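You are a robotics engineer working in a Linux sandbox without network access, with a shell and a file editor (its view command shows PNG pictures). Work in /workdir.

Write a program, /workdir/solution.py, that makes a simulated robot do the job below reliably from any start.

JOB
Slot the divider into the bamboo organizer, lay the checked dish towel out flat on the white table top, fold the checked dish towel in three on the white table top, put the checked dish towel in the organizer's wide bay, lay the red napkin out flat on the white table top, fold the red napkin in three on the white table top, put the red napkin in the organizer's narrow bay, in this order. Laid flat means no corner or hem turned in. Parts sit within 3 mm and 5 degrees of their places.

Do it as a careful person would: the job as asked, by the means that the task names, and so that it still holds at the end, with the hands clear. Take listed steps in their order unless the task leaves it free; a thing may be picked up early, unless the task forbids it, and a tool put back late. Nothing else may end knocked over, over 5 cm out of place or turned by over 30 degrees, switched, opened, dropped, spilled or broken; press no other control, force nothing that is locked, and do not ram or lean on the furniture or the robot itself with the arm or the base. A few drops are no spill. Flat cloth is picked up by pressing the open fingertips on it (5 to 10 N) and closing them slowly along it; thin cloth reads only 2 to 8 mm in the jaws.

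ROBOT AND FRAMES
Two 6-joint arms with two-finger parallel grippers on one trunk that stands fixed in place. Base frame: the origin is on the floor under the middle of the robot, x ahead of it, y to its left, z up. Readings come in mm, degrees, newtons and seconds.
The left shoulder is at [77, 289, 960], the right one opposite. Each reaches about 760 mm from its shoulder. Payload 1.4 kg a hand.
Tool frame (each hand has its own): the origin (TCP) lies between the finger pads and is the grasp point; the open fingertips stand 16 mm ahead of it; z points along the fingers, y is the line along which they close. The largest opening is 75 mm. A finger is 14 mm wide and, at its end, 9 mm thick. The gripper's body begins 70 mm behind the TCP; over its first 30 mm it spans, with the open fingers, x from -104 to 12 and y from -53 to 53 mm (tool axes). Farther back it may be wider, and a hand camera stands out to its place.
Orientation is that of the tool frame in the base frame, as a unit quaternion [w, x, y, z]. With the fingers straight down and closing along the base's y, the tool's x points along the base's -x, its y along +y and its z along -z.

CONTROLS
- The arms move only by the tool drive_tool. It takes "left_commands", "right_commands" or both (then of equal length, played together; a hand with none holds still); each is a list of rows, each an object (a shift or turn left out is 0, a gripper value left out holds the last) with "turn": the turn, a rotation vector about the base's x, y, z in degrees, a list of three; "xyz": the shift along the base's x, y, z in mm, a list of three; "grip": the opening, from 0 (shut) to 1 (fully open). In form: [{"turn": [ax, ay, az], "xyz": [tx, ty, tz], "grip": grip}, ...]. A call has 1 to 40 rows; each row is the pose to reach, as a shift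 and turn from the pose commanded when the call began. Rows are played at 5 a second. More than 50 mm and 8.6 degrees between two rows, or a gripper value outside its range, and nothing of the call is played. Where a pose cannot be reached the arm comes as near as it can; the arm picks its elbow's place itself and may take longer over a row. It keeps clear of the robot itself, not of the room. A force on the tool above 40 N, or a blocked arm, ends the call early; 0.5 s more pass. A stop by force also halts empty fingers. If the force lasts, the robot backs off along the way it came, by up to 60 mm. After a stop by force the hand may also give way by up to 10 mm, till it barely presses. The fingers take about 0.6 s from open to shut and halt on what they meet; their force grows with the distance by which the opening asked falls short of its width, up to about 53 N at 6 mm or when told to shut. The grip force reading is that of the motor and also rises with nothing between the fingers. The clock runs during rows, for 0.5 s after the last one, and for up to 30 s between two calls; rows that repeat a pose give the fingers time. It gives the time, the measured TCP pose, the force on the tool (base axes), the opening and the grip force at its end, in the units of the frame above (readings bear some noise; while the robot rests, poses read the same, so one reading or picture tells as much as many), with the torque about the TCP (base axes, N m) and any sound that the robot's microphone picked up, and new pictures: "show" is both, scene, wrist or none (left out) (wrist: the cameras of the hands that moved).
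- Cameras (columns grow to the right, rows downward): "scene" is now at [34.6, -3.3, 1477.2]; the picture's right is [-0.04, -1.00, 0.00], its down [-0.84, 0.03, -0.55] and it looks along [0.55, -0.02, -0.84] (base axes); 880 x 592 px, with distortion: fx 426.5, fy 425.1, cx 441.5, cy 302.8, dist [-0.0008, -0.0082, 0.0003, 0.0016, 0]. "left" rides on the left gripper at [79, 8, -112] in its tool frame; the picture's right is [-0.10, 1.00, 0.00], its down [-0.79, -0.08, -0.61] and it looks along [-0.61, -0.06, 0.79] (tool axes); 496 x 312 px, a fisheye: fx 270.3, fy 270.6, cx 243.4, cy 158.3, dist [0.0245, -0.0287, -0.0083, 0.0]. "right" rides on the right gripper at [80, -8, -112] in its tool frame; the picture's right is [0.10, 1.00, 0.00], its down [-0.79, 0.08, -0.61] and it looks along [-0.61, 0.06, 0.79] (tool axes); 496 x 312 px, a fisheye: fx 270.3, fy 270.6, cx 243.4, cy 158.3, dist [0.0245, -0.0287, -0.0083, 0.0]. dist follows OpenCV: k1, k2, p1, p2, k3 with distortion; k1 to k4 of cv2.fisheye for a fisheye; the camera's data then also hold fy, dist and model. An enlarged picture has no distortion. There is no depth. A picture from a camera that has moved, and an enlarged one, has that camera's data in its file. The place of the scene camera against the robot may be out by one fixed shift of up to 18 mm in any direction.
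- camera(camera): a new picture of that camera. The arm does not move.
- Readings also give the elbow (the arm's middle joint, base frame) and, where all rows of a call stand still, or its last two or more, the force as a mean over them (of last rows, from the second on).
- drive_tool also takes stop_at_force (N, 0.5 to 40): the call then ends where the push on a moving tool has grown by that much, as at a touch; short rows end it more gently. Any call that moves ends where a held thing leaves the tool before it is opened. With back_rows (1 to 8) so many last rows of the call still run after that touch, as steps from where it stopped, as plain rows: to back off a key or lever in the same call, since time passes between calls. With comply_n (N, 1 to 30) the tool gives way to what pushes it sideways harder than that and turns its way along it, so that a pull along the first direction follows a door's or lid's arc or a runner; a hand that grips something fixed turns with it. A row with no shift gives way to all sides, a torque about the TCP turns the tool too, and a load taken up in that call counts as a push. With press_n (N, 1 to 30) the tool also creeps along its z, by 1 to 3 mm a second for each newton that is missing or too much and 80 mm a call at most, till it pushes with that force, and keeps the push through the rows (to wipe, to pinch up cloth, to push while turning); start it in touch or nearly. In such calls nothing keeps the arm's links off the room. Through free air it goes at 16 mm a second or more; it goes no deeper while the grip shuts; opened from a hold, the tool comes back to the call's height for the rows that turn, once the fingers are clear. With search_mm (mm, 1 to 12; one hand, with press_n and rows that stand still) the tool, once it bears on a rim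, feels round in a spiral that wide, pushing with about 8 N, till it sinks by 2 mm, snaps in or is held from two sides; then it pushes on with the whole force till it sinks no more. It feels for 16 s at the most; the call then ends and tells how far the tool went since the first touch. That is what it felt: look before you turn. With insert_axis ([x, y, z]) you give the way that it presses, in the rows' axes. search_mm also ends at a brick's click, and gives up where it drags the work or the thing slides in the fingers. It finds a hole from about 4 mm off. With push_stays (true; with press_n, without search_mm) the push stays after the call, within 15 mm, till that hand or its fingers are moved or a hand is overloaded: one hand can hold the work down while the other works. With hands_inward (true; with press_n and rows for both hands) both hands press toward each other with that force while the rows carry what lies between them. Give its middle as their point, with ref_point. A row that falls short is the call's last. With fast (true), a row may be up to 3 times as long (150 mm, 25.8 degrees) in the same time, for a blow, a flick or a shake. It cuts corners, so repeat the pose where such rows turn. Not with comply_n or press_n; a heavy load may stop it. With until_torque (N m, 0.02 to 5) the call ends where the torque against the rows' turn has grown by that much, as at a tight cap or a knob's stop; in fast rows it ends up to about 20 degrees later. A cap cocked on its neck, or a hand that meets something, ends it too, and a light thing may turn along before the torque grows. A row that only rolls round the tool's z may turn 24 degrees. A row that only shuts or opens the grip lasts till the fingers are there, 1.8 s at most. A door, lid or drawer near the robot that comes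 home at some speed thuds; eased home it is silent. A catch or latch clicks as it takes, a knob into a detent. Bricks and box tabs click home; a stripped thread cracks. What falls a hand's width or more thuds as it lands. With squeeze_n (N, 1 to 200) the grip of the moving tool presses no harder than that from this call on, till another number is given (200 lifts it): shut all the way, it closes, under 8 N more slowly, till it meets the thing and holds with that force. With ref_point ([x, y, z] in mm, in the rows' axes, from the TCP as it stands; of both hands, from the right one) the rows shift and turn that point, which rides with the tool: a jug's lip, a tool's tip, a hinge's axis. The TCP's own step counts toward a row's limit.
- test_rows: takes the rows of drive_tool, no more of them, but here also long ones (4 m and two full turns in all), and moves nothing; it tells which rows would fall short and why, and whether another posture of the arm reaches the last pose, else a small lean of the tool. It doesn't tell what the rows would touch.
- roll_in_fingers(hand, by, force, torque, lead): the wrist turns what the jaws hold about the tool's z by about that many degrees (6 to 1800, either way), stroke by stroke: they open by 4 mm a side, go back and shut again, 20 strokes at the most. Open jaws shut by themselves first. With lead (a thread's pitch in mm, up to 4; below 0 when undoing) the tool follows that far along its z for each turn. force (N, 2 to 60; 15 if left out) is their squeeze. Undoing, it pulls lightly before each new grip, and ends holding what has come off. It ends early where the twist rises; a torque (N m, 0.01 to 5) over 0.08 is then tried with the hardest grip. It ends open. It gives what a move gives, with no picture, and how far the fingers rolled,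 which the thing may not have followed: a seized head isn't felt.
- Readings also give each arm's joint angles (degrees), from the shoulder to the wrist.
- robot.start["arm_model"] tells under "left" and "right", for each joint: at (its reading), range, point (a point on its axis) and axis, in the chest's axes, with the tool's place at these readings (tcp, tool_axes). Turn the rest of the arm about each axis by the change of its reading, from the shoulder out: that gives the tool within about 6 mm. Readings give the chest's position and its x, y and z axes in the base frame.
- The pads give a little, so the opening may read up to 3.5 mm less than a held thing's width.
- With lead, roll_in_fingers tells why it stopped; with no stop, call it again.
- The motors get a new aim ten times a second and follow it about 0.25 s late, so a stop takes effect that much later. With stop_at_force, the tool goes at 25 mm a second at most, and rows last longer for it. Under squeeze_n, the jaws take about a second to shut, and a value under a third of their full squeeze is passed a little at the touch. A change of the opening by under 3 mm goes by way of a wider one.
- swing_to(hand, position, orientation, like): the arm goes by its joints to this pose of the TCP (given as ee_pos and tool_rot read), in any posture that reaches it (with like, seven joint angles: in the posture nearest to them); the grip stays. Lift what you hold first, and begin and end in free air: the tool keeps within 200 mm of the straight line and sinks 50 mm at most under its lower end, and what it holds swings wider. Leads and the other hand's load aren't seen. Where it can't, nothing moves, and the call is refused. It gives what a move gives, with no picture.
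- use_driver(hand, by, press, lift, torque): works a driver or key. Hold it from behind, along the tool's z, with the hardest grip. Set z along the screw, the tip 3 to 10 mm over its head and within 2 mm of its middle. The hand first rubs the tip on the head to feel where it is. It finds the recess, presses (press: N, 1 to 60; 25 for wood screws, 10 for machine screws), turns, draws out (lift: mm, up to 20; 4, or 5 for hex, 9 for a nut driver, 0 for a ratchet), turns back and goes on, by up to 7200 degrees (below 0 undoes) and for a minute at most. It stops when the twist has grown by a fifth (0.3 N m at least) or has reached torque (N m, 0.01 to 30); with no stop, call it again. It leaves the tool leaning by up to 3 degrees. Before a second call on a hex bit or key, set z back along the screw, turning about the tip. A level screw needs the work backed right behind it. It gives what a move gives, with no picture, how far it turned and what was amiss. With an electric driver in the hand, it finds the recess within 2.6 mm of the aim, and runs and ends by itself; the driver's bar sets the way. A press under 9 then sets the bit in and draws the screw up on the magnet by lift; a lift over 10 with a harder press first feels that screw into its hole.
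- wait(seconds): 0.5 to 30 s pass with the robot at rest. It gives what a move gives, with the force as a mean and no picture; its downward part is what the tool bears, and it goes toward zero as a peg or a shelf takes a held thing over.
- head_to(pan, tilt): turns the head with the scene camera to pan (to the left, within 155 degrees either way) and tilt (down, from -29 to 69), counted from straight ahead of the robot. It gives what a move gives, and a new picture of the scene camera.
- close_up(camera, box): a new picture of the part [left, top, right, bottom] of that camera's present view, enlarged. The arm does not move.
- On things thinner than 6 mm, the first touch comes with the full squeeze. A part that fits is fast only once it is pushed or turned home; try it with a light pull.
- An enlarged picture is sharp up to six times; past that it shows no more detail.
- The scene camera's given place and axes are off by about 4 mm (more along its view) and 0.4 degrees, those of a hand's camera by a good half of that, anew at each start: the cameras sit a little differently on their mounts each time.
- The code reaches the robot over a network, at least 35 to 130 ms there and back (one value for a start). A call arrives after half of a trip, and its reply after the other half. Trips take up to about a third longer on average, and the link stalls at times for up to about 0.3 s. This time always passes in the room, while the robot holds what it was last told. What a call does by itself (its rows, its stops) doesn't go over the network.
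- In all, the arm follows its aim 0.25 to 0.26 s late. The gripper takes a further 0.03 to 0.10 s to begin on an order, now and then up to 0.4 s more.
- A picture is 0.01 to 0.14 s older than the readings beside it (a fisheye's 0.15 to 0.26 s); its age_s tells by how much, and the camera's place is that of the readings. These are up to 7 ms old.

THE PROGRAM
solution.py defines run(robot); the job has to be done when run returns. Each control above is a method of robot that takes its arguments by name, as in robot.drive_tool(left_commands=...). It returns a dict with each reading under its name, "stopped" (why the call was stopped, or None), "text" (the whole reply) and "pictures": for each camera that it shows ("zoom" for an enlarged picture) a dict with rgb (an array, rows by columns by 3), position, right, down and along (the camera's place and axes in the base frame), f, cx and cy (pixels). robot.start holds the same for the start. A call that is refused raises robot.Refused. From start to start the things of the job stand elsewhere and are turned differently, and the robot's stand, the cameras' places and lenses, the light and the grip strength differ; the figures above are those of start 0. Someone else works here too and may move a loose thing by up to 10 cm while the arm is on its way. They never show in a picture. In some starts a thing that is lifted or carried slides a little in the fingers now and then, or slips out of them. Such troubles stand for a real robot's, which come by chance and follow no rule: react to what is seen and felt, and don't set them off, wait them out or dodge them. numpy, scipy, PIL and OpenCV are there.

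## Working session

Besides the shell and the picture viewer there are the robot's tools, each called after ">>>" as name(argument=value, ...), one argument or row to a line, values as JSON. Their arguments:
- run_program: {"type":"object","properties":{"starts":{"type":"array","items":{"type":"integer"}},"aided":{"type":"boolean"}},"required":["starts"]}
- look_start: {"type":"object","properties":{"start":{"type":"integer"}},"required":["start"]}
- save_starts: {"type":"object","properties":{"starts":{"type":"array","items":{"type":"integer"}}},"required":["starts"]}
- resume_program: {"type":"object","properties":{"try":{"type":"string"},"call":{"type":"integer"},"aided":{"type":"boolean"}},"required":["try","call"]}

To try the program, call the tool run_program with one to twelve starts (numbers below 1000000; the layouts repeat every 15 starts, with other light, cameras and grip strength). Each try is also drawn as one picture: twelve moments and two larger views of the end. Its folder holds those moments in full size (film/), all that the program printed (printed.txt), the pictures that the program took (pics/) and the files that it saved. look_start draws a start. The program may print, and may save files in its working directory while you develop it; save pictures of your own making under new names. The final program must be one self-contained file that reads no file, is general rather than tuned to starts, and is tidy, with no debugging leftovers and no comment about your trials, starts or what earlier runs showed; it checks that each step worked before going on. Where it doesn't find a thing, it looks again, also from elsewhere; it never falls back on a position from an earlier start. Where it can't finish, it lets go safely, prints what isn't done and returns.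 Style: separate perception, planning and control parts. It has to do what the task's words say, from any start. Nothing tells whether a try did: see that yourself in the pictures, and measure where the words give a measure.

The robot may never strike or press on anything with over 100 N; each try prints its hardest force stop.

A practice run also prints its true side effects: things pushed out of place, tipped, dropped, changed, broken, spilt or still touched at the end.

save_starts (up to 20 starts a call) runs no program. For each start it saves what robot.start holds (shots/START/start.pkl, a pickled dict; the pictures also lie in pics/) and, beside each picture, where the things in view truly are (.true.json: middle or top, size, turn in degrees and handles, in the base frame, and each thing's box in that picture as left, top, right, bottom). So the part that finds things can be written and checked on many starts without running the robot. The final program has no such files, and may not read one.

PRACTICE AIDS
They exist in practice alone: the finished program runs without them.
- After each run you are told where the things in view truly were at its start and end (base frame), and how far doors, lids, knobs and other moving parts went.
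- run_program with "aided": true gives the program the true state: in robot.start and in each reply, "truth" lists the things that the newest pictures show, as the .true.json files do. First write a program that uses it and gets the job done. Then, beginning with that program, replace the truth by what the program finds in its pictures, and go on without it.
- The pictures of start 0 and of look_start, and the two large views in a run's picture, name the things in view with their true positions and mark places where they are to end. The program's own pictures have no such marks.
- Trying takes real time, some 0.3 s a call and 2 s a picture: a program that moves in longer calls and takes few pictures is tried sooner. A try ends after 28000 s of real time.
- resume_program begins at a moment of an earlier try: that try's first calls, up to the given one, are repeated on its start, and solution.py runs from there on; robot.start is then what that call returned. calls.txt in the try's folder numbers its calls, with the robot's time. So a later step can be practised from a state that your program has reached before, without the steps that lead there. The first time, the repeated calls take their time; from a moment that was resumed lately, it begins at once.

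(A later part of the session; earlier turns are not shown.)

```bash
cd /workdir; wc -l src/*.py; cat src/g_cloth.py
```

```text
   236 src/a_base.py
   566 src/b_see.py
   351 src/c_plan.py
   257 src/d_ctl.py
   200 src/e_look.py
    21 src/e_retry.py
   156 src/f_div.py
   218 src/g_cloth.py
    19 src/h_run.py
  2024 total


# ---------------------------------------------------------------------------------------------
# The job: flattening, folding and stowing a cloth
# ---------------------------------------------------------------------------------------------

def set_down(station, goals, press):
    """Lower the fingertips from just above these poses till they press on the cloth."""
    station.arms.move({hand: [goal.shifted(UP * height) for height in (12, 6)] for hand, goal in goals.items()}, [60, SLOW])
    station.arms.touch_down(goals, press)


def land(station, sighting, goals, opening, press, thickness=1.0):
    """Set fingertips on the cloth, see through the hands' cameras where they truly are, and mend that."""
    arms = station.arms
    arms.hover(goals, opening)
    set_down(station, goals, press)
    for hand in goals:
        pose, trim = arms.pose(hand), arms.errors[hand].trim
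        sunk = station.level + thickness / 2 + 7 * abs(pose.rot[2, 0]) - pose.tip[2]
        trim[2] = np.clip(sunk, -8, 8)
        shift, likeness = match_views(sighting, arms.hand_picture(hand), arms.pose(hand), arms.opening(hand),
                                      station.level + thickness)
        log('match', hand, shift, likeness, 'z', sunk, 'off', pose.tip[:2] - shift - goals[hand].tip[:2])  # dev
        if likeness < 0.45:
            raise Setback(f"the {sighting.cloth.name} is not where it was seen")
        if likeness > 0.75 and sunk > -12:
            trim[:2] = -shift
    astray = {hand: goal for hand, goal in goals.items() if norm((arms.pose(hand).tip - goal.tip)[:2]) > 4}
    if astray:
        arms.shift({hand: UP * 14 for hand in astray}, 60)
        set_down(station, astray, press)


def slide_cloth(station, sighting, ways, thickness=1.0, press=3.5):
    """Take the cloth along the table under the shut fingertips."""
    if ways is None:
        raise Setback(f"the {sighting.cloth.name} is out of reach")
    log('slide', {hand: (way[0].tip[:2] - D['off'][:2], way[-1].tip[:2] - D['off'][:2]) for hand, way in ways.items()})  # dev
    land(station, sighting, {hand: way[0] for hand, way in ways.items()}, 0, press, thickness)
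    station.arms.slide(ways, press)


def pinch_up(station, sighting, pinches):
    """Pinch the cloth with each hand; a hand that gets nothing tries again."""
    arms = station.arms
    for attempt, (roll, press) in enumerate(((0, 7), (-1.5, 9), (1.5, 9), (0, 12))):
        goals = {hand: pinch.pose(station.level + 0.5, roll) for hand, pinch in pinches.items()}
        if attempt:
            set_down(station, goals, press)
        else:
            land(station, sighting, goals, PLEAT_WIDTH, press)
        corners(station, sighting.cloth, sighting.sheet, 'L')  # dev
        arms.gather(pinches, press)
        corners(station, sighting.cloth, sighting.sheet, 'P'); [snap(arms, hand, 'P') for hand in SIDE]  # dev
        log('pinched', {hand: arms.opening(hand) for hand in pinches})  # dev
        pinches = {hand: pinch for hand, pinch in pinches.items() if arms.opening(hand) < 0.45}
        if not pinches:
            return
        arms.smooth_out(pinches)
    raise Setback(f"the fingers do not get hold of the {sighting.cloth.name}")


def pleats_neat(station, sighting):
    """Whether each hand holds one plain pleat."""
    arms = station.arms
    flaws = [pleat_flaws(sighting, arms.hand_picture(hand), arms.pose(hand).tip[:2], station.level) for hand in SIDE]
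    log('flaws', np.array(flaws[::-1]).ravel())  # dev
    return all(abs(loss) < 12 and bulge < 10 for loss, bulge in flaws) and max(map(arms.opening, SIDE)) < 5


def flatten(station, cloth, tried):
    """Draw the corners out till the cloth lies flat in its place; gives it as last seen.

    What is still turned in then is let hang over the table's edge, where it falls open; a square cloth is turned
    to bring each of its hems there.
    """
    best, idle, hung = 0.0, 0, False
    for attempt in range(20):
        sighting, home = station.search(station.find_cloth, cloth), station.home(cloth)
        slack, sheet, scene = sighting.slack(), sighting.sheet, (station.level, station.obstacles)
        placed = norm(sheet.corners() - home.corners()).max() < 20 and sheet.corners()[:, 0].min() > station.front - 3
        if slack < 5.5 + attempt / 4 and placed:
            return sighting
        idle, best = 0 if sighting.cover > best + 0.015 else idle + 1, max(best, sighting.cover)
        if attempt and not idle:
            tried.clear()
        squared = slack < 70 and abs(sighting.turned()) < 10
        ways = None
        if slack > 5.5 and (squared or (idle > 1 and sighting.cover > 0.7)):
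            narrow = cloth.length - sheet.span > 18 and cloth.width - sheet.depth < 10
            if cloth.length == cloth.width and (narrow or hung and slack > 15):
                ways, hung = plan_quarter_turn(sighting, home, *scene), False
                log('edge turn', ways is not None)  # dev
            elif not hung or idle > 3:
                ways, hung, best = plan_edge_hang(sighting, home, *scene, station.front), True, 0.0
                log('edge hang', ways is not None)  # dev
        if not station.arms.can_follow(ways):
            choice = plan_slides(sighting, home, *scene, station.front, tried)
            corners, ways = next((slides for slides in choice if station.arms.can_follow(slides[1])), (None, None))
            tried[corners] += 1
        slide_cloth(station, sighting, ways)
    raise Setback(f"the {cloth.name} does not lie flat")


def fold_in_three(station, sighting, choosy):
    """Lift the flat cloth by the crease after its left third and lay that on the right hem."""
    def through(pinches, places):
        return carrying(pinches, sheet, places, station.level, arms.gap_at)

    arms, sheet = station.arms, sighting.sheet
    rise, over = fold_arc(sighting.cloth)
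    pinches = next((pinches for pinches in plan_crease_holds(sighting, station.level, station.obstacles)[:40]
                    if arms.can_follow({hand: [pinches[hand].pose(station.level)] + way
                                        for hand, way in through(pinches, rise + over).items()})), None)
    if pinches is None:
        raise Setback(f"the hands cannot reach both ends of the {sighting.cloth.name}'s crease")
    log('fold', {h: (p.spot - D['off'][:2], round(p.yaw), p.pitch) for h, p in pinches.items()})  # dev
    corners(station, sighting.cloth, sheet, 'F')  # dev
    pinch_up(station, sighting, pinches)
    if not pleats_neat(station, sighting) and choosy:
        arms.smooth_out(SIDE)
        raise Setback(f"the {sighting.cloth.name} bunches up in the fingers")
    arms.move(through(pinches, rise), 70, hold=1)
    corners(station, sighting.cloth, sheet, 'U'); [snap(arms, hand, 'U') for hand in SIDE]  # dev
    arms.move(through(pinches, over), 70, hold=1)
    log('end', {h: (arms.pose(h).tip - D['off'], round(np.degrees(np.arcsin(arms.pose(h).rot[2, 1]))), arms.opening(h)) for h in SIDE})  # dev
    corners(station, sighting.cloth, sheet, 'E'); [snap(arms, hand, 'end') for hand in SIDE]  # dev
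    arms.stand(SIDE, 2, dict.fromkeys(SIDE, 20))
    arms.move(through(pinches, over[-1] + np.array([(-30, 0, 0), (-34, 35, 0)])), 60)
    arms.park(); corners(station, sighting.cloth, sheet, 'R')  # dev


def take_strip(station, sighting):
    """Let the folded strip's end jut over the table's edge and clamp all its layers there; gives the place on the edge."""
    arms, sheet = station.arms, sighting.sheet
    slide_cloth(station, sighting, plan_overhang(sighting, station.level, station.obstacles, station.front), thickness=6)
    edge = at_height([station.front, sheet.centre[1]], station.level)
    poses, widths = scooping(edge)
    arms.move({"right": [arms.pose("right").shifted(UP * 25), poses[0]]}, CARRY, {"right": FULL_OPENING})
    arms.move({"right": poses[1:2]}, 60, hold=2)
    snap(arms, 'right', 'dip')  # dev
    arms.move({"right": poses[2:3]}, SLOW, hold=2)
    arms.work_through("right", poses[2:], widths[2:])
    snap(arms, 'right', 'clamp'); log('clamped', arms.opening('right'))  # dev
    if arms.opening("right") < 2.0:
        raise Setback(f"the fingers do not get hold of the folded {sighting.cloth.name}")
    return edge


def stow(station, sighting):
    """Take the folded strip by its near end and lay it into its bay."""
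    arms, cloth = station.arms, sighting.cloth
    station.find_organizer()
    edge = take_strip(station, sighting)
    tail = station.look_for(station.find_cloth, cloth, 4).line[:, 0]
    hanging = np.clip(np.percentile(tail, 92) - arms.pose("right").tip[0], cloth.width - 70, cloth.width - 20)
    log('hanging', np.percentile(tail, 92) - arms.pose("right").tip[0], 'bite', cloth.width - hanging)  # dev
    arms.move({"right": stowing_ways(edge, cloth, hanging, station.bay(cloth), station.level)[0]}, 100, hold=2)
    arms.errors["right"].trim[:] = 0
    for _ in range(3):
        _, crossing, laying, wiping = stowing_ways(edge, cloth, hanging, station.bay(cloth), station.level)
        arms.move({"right": crossing}, CARRY, hold=2)
        if station.organizer_stays():
            break
        arms.move({"right": crossing[:1]}, CARRY, hold=2)
        station.look_for(station.find_organizer)
    snap(arms, 'right', 'hang'); log('hang', arms.opening('right'))  # dev
    arms.move({"right": laying[:4]}, CARRY, hold=2); snap(arms, 'right', 'low'); laying = laying[4:]  # dev
    arms.move({"right": laying}, 80, hold=2)
    log('laid', arms.pose('right').tip - D['off'], arms.opening('right')); snap(arms, 'right', 'laid')  # dev
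    arms.stand(["right"], 3, {"right": 22})
    snap(arms, 'right', 'open'); zoom(station, 'open', (320, -480), (680, -160))  # dev
    arms.move({"right": wiping}, 60)
    snap(arms, 'right', 'wiped')  # dev


def nudge(station, sighting, shift):
    """Draw a strip along the floor of its bay."""
    ways = plan_nudge(sighting, station.bay(sighting.cloth), shift, station.level)
    if ways is None:
        raise Setback(f"the fingers cannot reach the {sighting.cloth.name} in its bay")
    station.arms.hover({"right": ways["right"][0]}, 0)
    set_down(station, {"right": ways["right"][0]}, 3.5)
    station.arms.slide(ways, 3.5, 40)


def put_away(station, cloth, done):
    """Look how the cloth lies and take the step that this calls for, till it lies folded in its bay."""
    reason, folds, nudges, tried = "it does not come to lie well", 0, 0, Counter()
    for _ in range(16):
        try:
            sighting = station.search(station.find_cloth, cloth, 6)
            station.find_organizer()
            if done[cloth] and station.bay(cloth).beyond(sighting.middle) < 0:
                sighting = station.find_cloth(cloth, ORGANIZER_FLOOR + 4)
                shift = misplacement(sighting, station.bay(cloth))
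                zoom(station, 'done', (320, -480), (680, -160)); log(truth(cloth.name))  # dev
                if shift is None or nudges == 3:
                    done[cloth] = 3
                    return
                nudges += 1
                nudge(station, sighting, shift)
            elif done[cloth] and sighting.fold_error() < 22:
                done[cloth] = 2
                keep(station, 'fold' + cloth.name[0])  # dev
                stow(station, sighting)
            else:
                done[cloth] = 0
                sighting = flatten(station, cloth, tried)
                done[cloth] = 1
                keep(station, 'flat' + cloth.name[0])  # dev
                folds += 1
                fold_in_three(station, sighting, choosy=folds < 5)
        except Setback as setback:
            reason = setback
            let_go(station)
    raise Setback(reason)
```

```bash
cd /workdir; cat src/c_plan.py
```

```text
# ---------------------------------------------------------------------------------------------
# Planning
# ---------------------------------------------------------------------------------------------

JOINT_MARGIN, MOST_FACING = 10.0, 125.0
SLIDE_INSET, STRETCH, HEEL, TRAIL = 15.5, 4.5, 5.0, 8.0
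PLEAT_WIDTH, PLEAT_INSET, FOLD_LEAN, TAUT = 56.0, 13.0, 28.0, 2.0
CARRYING_GAP = 17.0
OVERHANG = 18.0
WAITING = np.array([330.0, -480.0])
HOVER = 22.0
PARKED = {hand: Pose(np.array([250.0, 400.0 * side, 1005.0]), pointing(25 * side, 5)) for hand, side in SIDE.items()}


def leant_apart(ways, gap=22.0):
    """The waypoints with each hand leant to its own side just as far as the arms need to pass each other."""
    def leant(poses, lean):
        return {hand: pose.turned([1, 0, 0], -SIDE[hand] * lean) for hand, pose in poses.items()}

    if len(ways) < 2:
        return ways
    steps = [dict(zip(ways, poses)) for poses in zip(*ways.values())]
    leans = [next((lean for lean in range(0, 24, 3) if arm_gap(
        {hand: within_reach(hand, pose) for hand, pose in leant(poses, lean).items()}) > gap), 24) for poses in steps]
    steps = [leant(poses, lean) for poses, lean in zip(steps, ndimage.maximum_filter1d(leans, 3))]
    return {hand: [poses[hand] for poses in steps] for hand in ways}


def exits(poses):
    """Ways up from these poses and out to the hands' own sides, the plainest first."""
    for rise, aside in product((80.0, 35.0), (0.0, 90.0)):
        ways = {}
        for hand, pose in poses.items():
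            top = pose.shifted(UP * rise)
            out = at_height(heading(azimuth(hand, pose.tip) + 90 * SIDE[hand]), 0.3) * aside
            ways[hand] = [top, top.shifted(out)]
        yield leant_apart(ways)


def ways_down(goals):
    """Ways to come down on these poses from above, the plainest first."""
    return ({hand: ways[hand][::-1] + [goal] for hand, goal in goals.items()} for ways in exits(goals))


def ways_out(poses):
    """Ways from these poses to the parked ones, the plainest first."""
    high = all(pose.tip[2] > PARKED[hand].tip[2] - 100 for hand, pose in poses.items())
    return ({hand: ways[hand] + [PARKED[hand]] for hand in poses}
            for ways in [{hand: [pose, pose] for hand, pose in poses.items()}] * high + list(exits(poses)))


def clearance(pose, opening, obstacles):
    return min([box.distance(hand_points(pose, opening)).min() for box in obstacles], default=99.0)


def lowered(pose, level, obstacles):
    """The pose brought down to just over the table, or over what stands on it there."""
    while pose.tip[2] > level + 25 and clearance(pose.shifted(-5 * UP), 30, obstacles) > 12:
        pose = pose.shifted(-5 * UP)
    return pose


def home_sheet(cloth, organizer, rest, front):
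    """Where a cloth is to lie flat: beside the organizer, between the table's front edge and the divider's rest."""
    near = np.clip(rest.corners()[:, 0].min() - 18 - cloth.width, front + 8, front + 25 + (TOWEL.width - cloth.width) / 2)
    middle = organizer.corners()[:, 1].max() + 41 + TOWEL.length / 2 + (TOWEL.length - cloth.length) / 4
    middle += D.get('dy', 0) * (not cloth.checked)  # dev
    return Sheet(np.array([near + cloth.width / 2, middle]), 0.0, cloth.width, cloth.length)


def slide_way(hand, places, level, obstacles):
    """The hand's poses with its fingertips at these places, for as far as it can follow them."""
    def fits(pose):
        return (joint_room(hand, pose) >= JOINT_MARGIN and pose.rot[2, 2] < -np.cos(np.radians(37))
                and clearance(pose, 0, obstacles) > 5)

    def pose_at(place, twist):
        facing = np.clip(azimuth(hand, place) + twist, -MOST_FACING, MOST_FACING)
        pose = within_reach(hand, Pose(at_height(place, level), pointing(facing, 12)), JOINT_MARGIN + 2)
        return pose.shifted(at_height(HEEL * unit(pose.rot[:2, 2]), 0))

    return max((list(takewhile(fits, (pose_at(place, twist) for place in places))) for twist in (0, 45, -45, 90, -90)), key=len)


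def side_by_side(ways):
    """The ways brought to one length and leant apart; None where the arms cannot follow them together."""
    count = max(len(way) for way in ways.values())
    ways = leant_apart({hand: way + way[-1:] * (count - len(way)) for hand, way in ways.items()}, 30)
    apart = len(ways) == 1 or all(arm_gap(dict(zip(ways, poses))) > 25 for poses in zip(*ways.values()))
    return ways if apart and all(joint_room(hand, pose) > JOINT_MARGIN / 2 for hand in ways for pose in ways[hand]) else None


def spans(corners):
    return norm(corners[:, None] - corners)


def disorder(corners, goal):
    """How far four corners are from lying spread out at those of the goal."""
    return np.clip(spans(goal) - spans(corners), 0, None).sum() / 2 + 0.4 * norm(corners - goal).sum()


def dragged(corners, shifts, goal):
    """Where the corners come to lie when some are shifted and draw the others after them."""
    corners, lengths = corners.copy(), spans(goal)
    for _ in range(8):
        for i, shift in shifts.items():
            corners[i] += shift / 8
        for i, j in permutations(range(4), 2):
            if i not in shifts and norm(corners[i] - corners[j]) > lengths[i, j]:
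                corners[i] = corners[j] + unit(corners[i] - corners[j]) * lengths[i, j]
    return corners


def plan_slides(sighting, home, level, obstacles, front, tried):
    """Ways on which fingertips draw one or two corners home, those that spread the cloth most first.

    `tried` counts how often each choice of corners has been used in vain.
    """
    outward = [unit(ahead * home.ahead + across * home.across) for ahead, across in Sheet.SIGNS]
    corners = [sighting.corner_toward(heading(bearing(way) + sighting.turned())) for way in outward]
    points, goal, ways = np.array([corner.point for corner in corners]), home.corners(), {}
    for hand, i in product(SIDE, range(4)):
        start = sighting.inset(corners[i].point, -corners[i].outward, SLIDE_INSET)
        end = goal[i] + np.sqrt(2) * (STRETCH - SLIDE_INSET) * outward[i]
        if start[0] > front + 8:
            ways[hand, i] = slide_way(hand, np.linspace(start, end, 11), level, obstacles)

    def worth(keys):
        shifts = {i: (goal[i] - points[i]) * (len(ways[hand, i]) - 1) / 10 for hand, i in keys}
        doubt = sum(max(corners[i].flaw - 1.2, 0) * min(norm(shift), 100) / 2 for i, shift in shifts.items())
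        strain = np.mean([norm(ways[key][0].tip - FOOT[key[0]]) for key in keys]) / 150
        return (4 * len(keys) - disorder(dragged(points, shifts, goal), goal) - doubt - strain
                - 15 * tried[frozenset(shifts)])

    singles = [key for key in ways if ways[key]]
    pairs = [(a, b) for a, b in combinations(singles, 2) if a[0] != b[0] and norm(points[a[1]] - points[b[1]]) > 100]
    for keys in sorted([(key,) for key in singles] + pairs, key=worth, reverse=True):
        yield frozenset(i for _, i in keys), side_by_side({key[0]: ways[key] for key in keys})


def plan_edge_hang(sighting, home, level, obstacles, front):
    """Ways on which fingertips push most of the cloth over the table's edge and draw it home again, or None."""
    sheet, ways, behind, inside = sighting.sheet, {}, 60.0, 24.0
    for hand, side in SIDE.items():
        start = sighting.inset(sheet.point(sheet.depth / 2 - behind, side * sheet.span / 2), -side * sheet.across, inside)
        back = home.point(home.depth / 2 - behind + TRAIL, side * (home.span / 2 - inside + 2))
        out = [front + 24, home.centre[1] + side * (min(sheet.span, home.span) / 2 - inside + 2)]
        places = np.vstack([np.linspace(start, out, 7), np.linspace(out, back, 7)[1:]])
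        ways[hand] = slide_way(hand, places, level, obstacles)
        if len(ways[hand]) < len(places):
            return None
    return side_by_side(ways)


def plan_quarter_turn(sighting, home, level, obstacles):
    """Ways on which fingertips near two opposite corners swing the cloth round till its left hem is the near one, or None."""
    sheet, ways, shares = sighting.sheet, {}, np.linspace(0, 1, 9)
    drift = home.point(-5, -40) - sheet.centre
    for hand, side in SIDE.items():
        spoke = sheet.point(side * 0.36 * sheet.depth, side * 0.36 * sheet.span) - sheet.centre
        places = [sheet.centre + share * drift + norm(spoke) * heading(bearing(spoke) + share * (94 - sheet.yaw))
                  for share in shares]
        ways[hand] = slide_way(hand, places, level, obstacles)
        if len(ways[hand]) < len(places):
            return None
    return side_by_side(ways)


@dataclass
class Pinch:
    """Open fingertips come down on both sides of `spot` and close across the bearing `yaw`."""
    spot: np.ndarray
    yaw: float
    pitch: float
    cost: float = 0.0

    def pose(self, height, roll=0.0):
        return Pose(at_height(self.spot, height), pointing(self.yaw, self.pitch, roll))


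def pinch_options(hand, spot, facing, level, obstacles, slant=30.0):
    """The ways in which a hand that faces about this bearing can pinch at a spot, the easiest first."""
    options = []
    for skew, pitch in product(np.arange(-slant, slant + 1, 15.0), np.arange(2.0, 38.5, 6.0)):
        pinch = Pinch(np.asarray(spot, float), facing + skew, pitch)
        pose = pinch.pose(level)
        if min(joint_room(hand, pose), joint_room(hand, pinch.pose(level + 25))) < JOINT_MARGIN or stand_room(pose) < 4:
            continue
        room = clearance(pose, PLEAT_WIDTH, obstacles)
        if room > 3:
            pinch.cost = (skew / 15) ** 2 + ((pitch - 28) / 25) ** 2 + max(12 - room, 0) / 12
            options.append(pinch)
    return sorted(options, key=lambda pinch: pinch.cost)


def plan_crease_holds(sighting, level, obstacles):
    """Pairs of pinches at both ends of the crease a third of the way in from the cloth's left hem, the easiest first."""
    sheet, share, pairs = sighting.sheet, sighting.cloth.crease / sighting.cloth.length, []
    near_right, far_right, far_left, near_left = sighting.own_corners()
    spots = [sighting.inset(left + share * (right - left), inward * sheet.ahead, PLEAT_INSET) + 3 * sheet.ahead
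             for left, right, inward in ((near_left, near_right, 1), (far_left, far_right, -1))]
    for order in permutations(spots):
        options = [[(pinch, arm_balls(hand, pinch.pose(level + 10))) for pinch in pinch_options(hand, spot, sheet.yaw, level, obstacles)]
                   for hand, spot in zip(SIDE, order)]
        for (left, left_balls), (right, right_balls) in product(*options):
            gap = gap_between(left_balls, right_balls)
            if gap > 14:
                pairs.append((left.cost + right.cost + (max(34 - gap, 0) / 11) ** 2, {"left": left, "right": right}))
    return [pinches for _, pinches in sorted(pairs, key=lambda pair: pair[0])]


def fold_arc(cloth):
    """Places (to the left, up, lean) through which the held crease rises till the flap hangs free and goes over onto the right hem.

    The rise draws the right hem some way after it, which keeps the end of the arc within reach.
    """
    height = cloth.crease - PLEAT_DEPTH + 12
    fold = -18 - 0.085 * height
    rise = [(0.0, 30.0, 6.0), (10.0, height, 14.0)]
    over = [(fold, height, 18.0), (fold - 0.5 * height, 0.87 * height, 22.0),
            (fold - 0.87 * (height - 8), 0.5 * height, 26.0), (fold - height + 8, 13.0, FOLD_LEAN)]
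    return rise, over


def carrying(pinches, sheet, places, level, gap):
    """The hands' ways with the cloth taut between them, through places counted from the pinches.

    The hands lean to the right by up to the given angle, as far as their reach and the `gap` between the arms allow.
    """
    def fitness(hand, poses):
        return 5 * min(joint_room(hand, poses[hand]), JOINT_MARGIN) + (min(gap(poses), CARRYING_GAP) if hand == "left" else 0)

    middle = np.mean([pinch.spot for pinch in pinches.values()], axis=0)
    ways = {hand: [] for hand in pinches}
    for aside, up, most in places:
        poses = {hand: pinch.pose(level + up).shifted(at_height(aside * sheet.across + TAUT * unit(pinch.spot - middle), 0))
                 for hand, pinch in pinches.items()}
        for hand in ("right", "left"):
            choice = [{**poses, hand: poses[hand].turned(at_height(sheet.ahead, 0), lean)} for lean in np.arange(most, -30.0, -3.0)]
            poses = max(choice, key=lambda leant: fitness(hand, leant))
            ways[hand].append(poses[hand])
    return ways


def plan_overhang(sighting, level, obstacles, front):
    """The way on which the right fingertips square the folded strip and draw its end out over the table's edge, or None."""
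    sheet, behind = sighting.sheet, 55.0
    start = sighting.inset(sheet.point(-sheet.depth / 2, 0), sheet.ahead, 0) + behind * sheet.ahead
    end = [front - OVERHANG - TRAIL + behind, sheet.centre[1]]
    way = slide_way("right", np.linspace(start, end, 3), level, obstacles)
    if len(way) < 3:
        return None
    return {"right": [Pose(pose.tip, way[0].turned(UP, -sheet.yaw * i / 2).rot) for i, pose in enumerate(way)]}


def scooping(edge):
    """Poses and openings by which the near finger dips below the table's edge, comes up under the strip and clamps it."""
    poses, widths = [], []
    for ahead, up, width, roll in ((-33, 45, 75, 25), (-33, -19, 75, 25), (-10, -21, 75, 31), (-8, -7, 55, 31),
                                   (-5, 6, 30, 31), (0, 10, 12, 31), (4, 11, 0, 31)):
        rot = pointing(90, 0, -roll)
        poses.append(Pose(edge + [ahead, 0, up] - rot[:, 1] * width / 2, rot))
        widths.append(width)
    return poses, widths


def stowing_ways(edge, cloth, hanging, bay, level):
    """Lift the strip by its end, let it down before the table, draw it in over the bay's near wall and wipe the held end flat.

    `hanging` is the strip's length from the fingertips on. Its layers spring apart as it hangs; the wall shuts them again.
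    """
    def holding(point, yaw, least_roll):
        choice = [Pose(point, pointing(yaw + across, 0, -roll)) for across in (90, 82, 74) for roll in np.arange(least_roll, 60.0, 2.0)]
        return max(choice, key=lambda pose: min(joint_room("right", pose), JOINT_MARGIN))

    def in_line(ahead, height, least_roll=0):
        return holding(at_height(bay.point(ahead, 0), level + height), bay.yaw, least_roll)

    wall, end = -bay.depth / 2, hanging - cloth.width / 2
    before = min(wall - 30, (edge[:2] - bay.centre)[0] - 42)
    rising = [holding(edge + [ahead, 0, height], 0, 31) for ahead, height in ((10, 0.3 * hanging), (60, hanging + 20))]
    crossing = [holding(edge + [50, -30, hanging + 75], 0, 31), in_line(wall - 20, hanging + 75, 24)]
    laying = [in_line(before + 10, hanging + 50), in_line(before, hanging), in_line(before, 120), in_line(wall - 40, 98, -20),
              in_line(wall + 60, 92, -20), in_line(end - 70, 55, -10), in_line(end - 20, 30), in_line(end, 20)]
    wiping = [in_line(min(end + 35, -wall - 36), height) for height in (26, 90)]
    return rising, crossing, laying, wiping


def plan_nudge(sighting, bay, shift, level):
    """The way on which the right fingertips draw a strip that lies in its bay by this shift, or None."""
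    height = DIVIDER_SIZE[2] + ORGANIZER_FLOOR
    walls = [Box.standing(bay.point(ahead * bay.depth, across * bay.span), level, bay.yaw, np.array([bay.depth, bay.span, height]))
             for ahead, across in ((1, 0), (-1, 0), (0, 1), (0, -1))]
    for lead in np.arange(85.0, 0.0, -15.0):
        start = bay.point((sighting.sheet.centre - bay.centre) @ bay.ahead + lead * unit(shift) @ bay.ahead, 0)
        way = slide_way("right", np.linspace(start, start + shift + TRAIL / 2 * unit(shift), 3), level + 8, walls)
        if len(way) == 3:
            return {"right": way}
    return None


@dataclass
class DividerGrasp:
    """The open hand at the divider's top edge, the shut hand, and the divider as it then stands."""
    open_pose: Pose
    shut_pose: Pose
    divider: Box


def plan_divider_grasp(divider):
    """Grip the top edge near its middle; where the arm must lean across the divider, this tips toward the hand."""
    along = at_height(heading(wrap(divider.yaw - 50, 180) + 50), 0)
    away, yaw = np.cross(along, UP), bearing(along)
    leans = [turn(-along, lean) for lean in range(0, 58, 2)]
    best = np.inf, None
    for pitch, offset in product((28.0, 20.0), (0.0, 12.0, 24.0)):
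        rot, top = pointing(yaw, pitch), divider.point([0, 0, DIVIDER_SIZE[2] / 2]) - along * offset
        hinge = top - away * REST_SIZE[1] / 2 - UP * (DIVIDER_SIZE[2] + REST_FLOOR)
        opened = [Pose(top - lean @ (13 * UP + 10 * (lean @ away)[2] * away), lean @ rot) for lean in leans]
        shut = [Pose(hinge + lean @ (top - 23 * UP - hinge), lean @ rot) for lean in leans]
        first, second = (next((i for i, pose in enumerate(poses) if joint_room("right", pose) > 5), np.inf)
                         for poses in (opened, shut))
        if first + second + offset / 10 < best[0]:
            tipped = Box(hinge + leans[second] @ (divider.centre - hinge), leans[second] @ turn(UP, yaw), DIVIDER_SIZE)
            best = first + second + offset / 10, DividerGrasp(opened[first], shut[second], tipped)
    return best[1]


def entering(seat, depth, tilt=4.5):
    """The tilted divider on its slanting way into the slot, with its near, lower corner `depth` under the rim.

    That corner enters between the ribs and meets the near wall before the far end comes down.
    """
    corner, gap = DIVIDER_SIZE * [-0.5, 0, -0.5], 3.2 - min(depth, 28) / 3.6
    return seat.moved([gap + ORGANIZER_WALL - ORGANIZER_SIZE[0] / 2, 0, corner[2] + RIM - depth], pitch=-tilt).moved(-corner)


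class Carried:
    """A box in a hand."""

    def __init__(self, pose, box):
        self.offset, self.rot, self.size = (box.centre - pose.tip) @ pose.rot, pose.rot.T @ box.rot, box.size

    def box(self, pose):
        return Box(pose.tip + pose.rot @ self.offset, pose.rot @ self.rot, self.size)

    def pose(self, box):
        rot = box.rot @ self.rot.T
        return Pose(box.centre - rot @ self.offset, rot)
```

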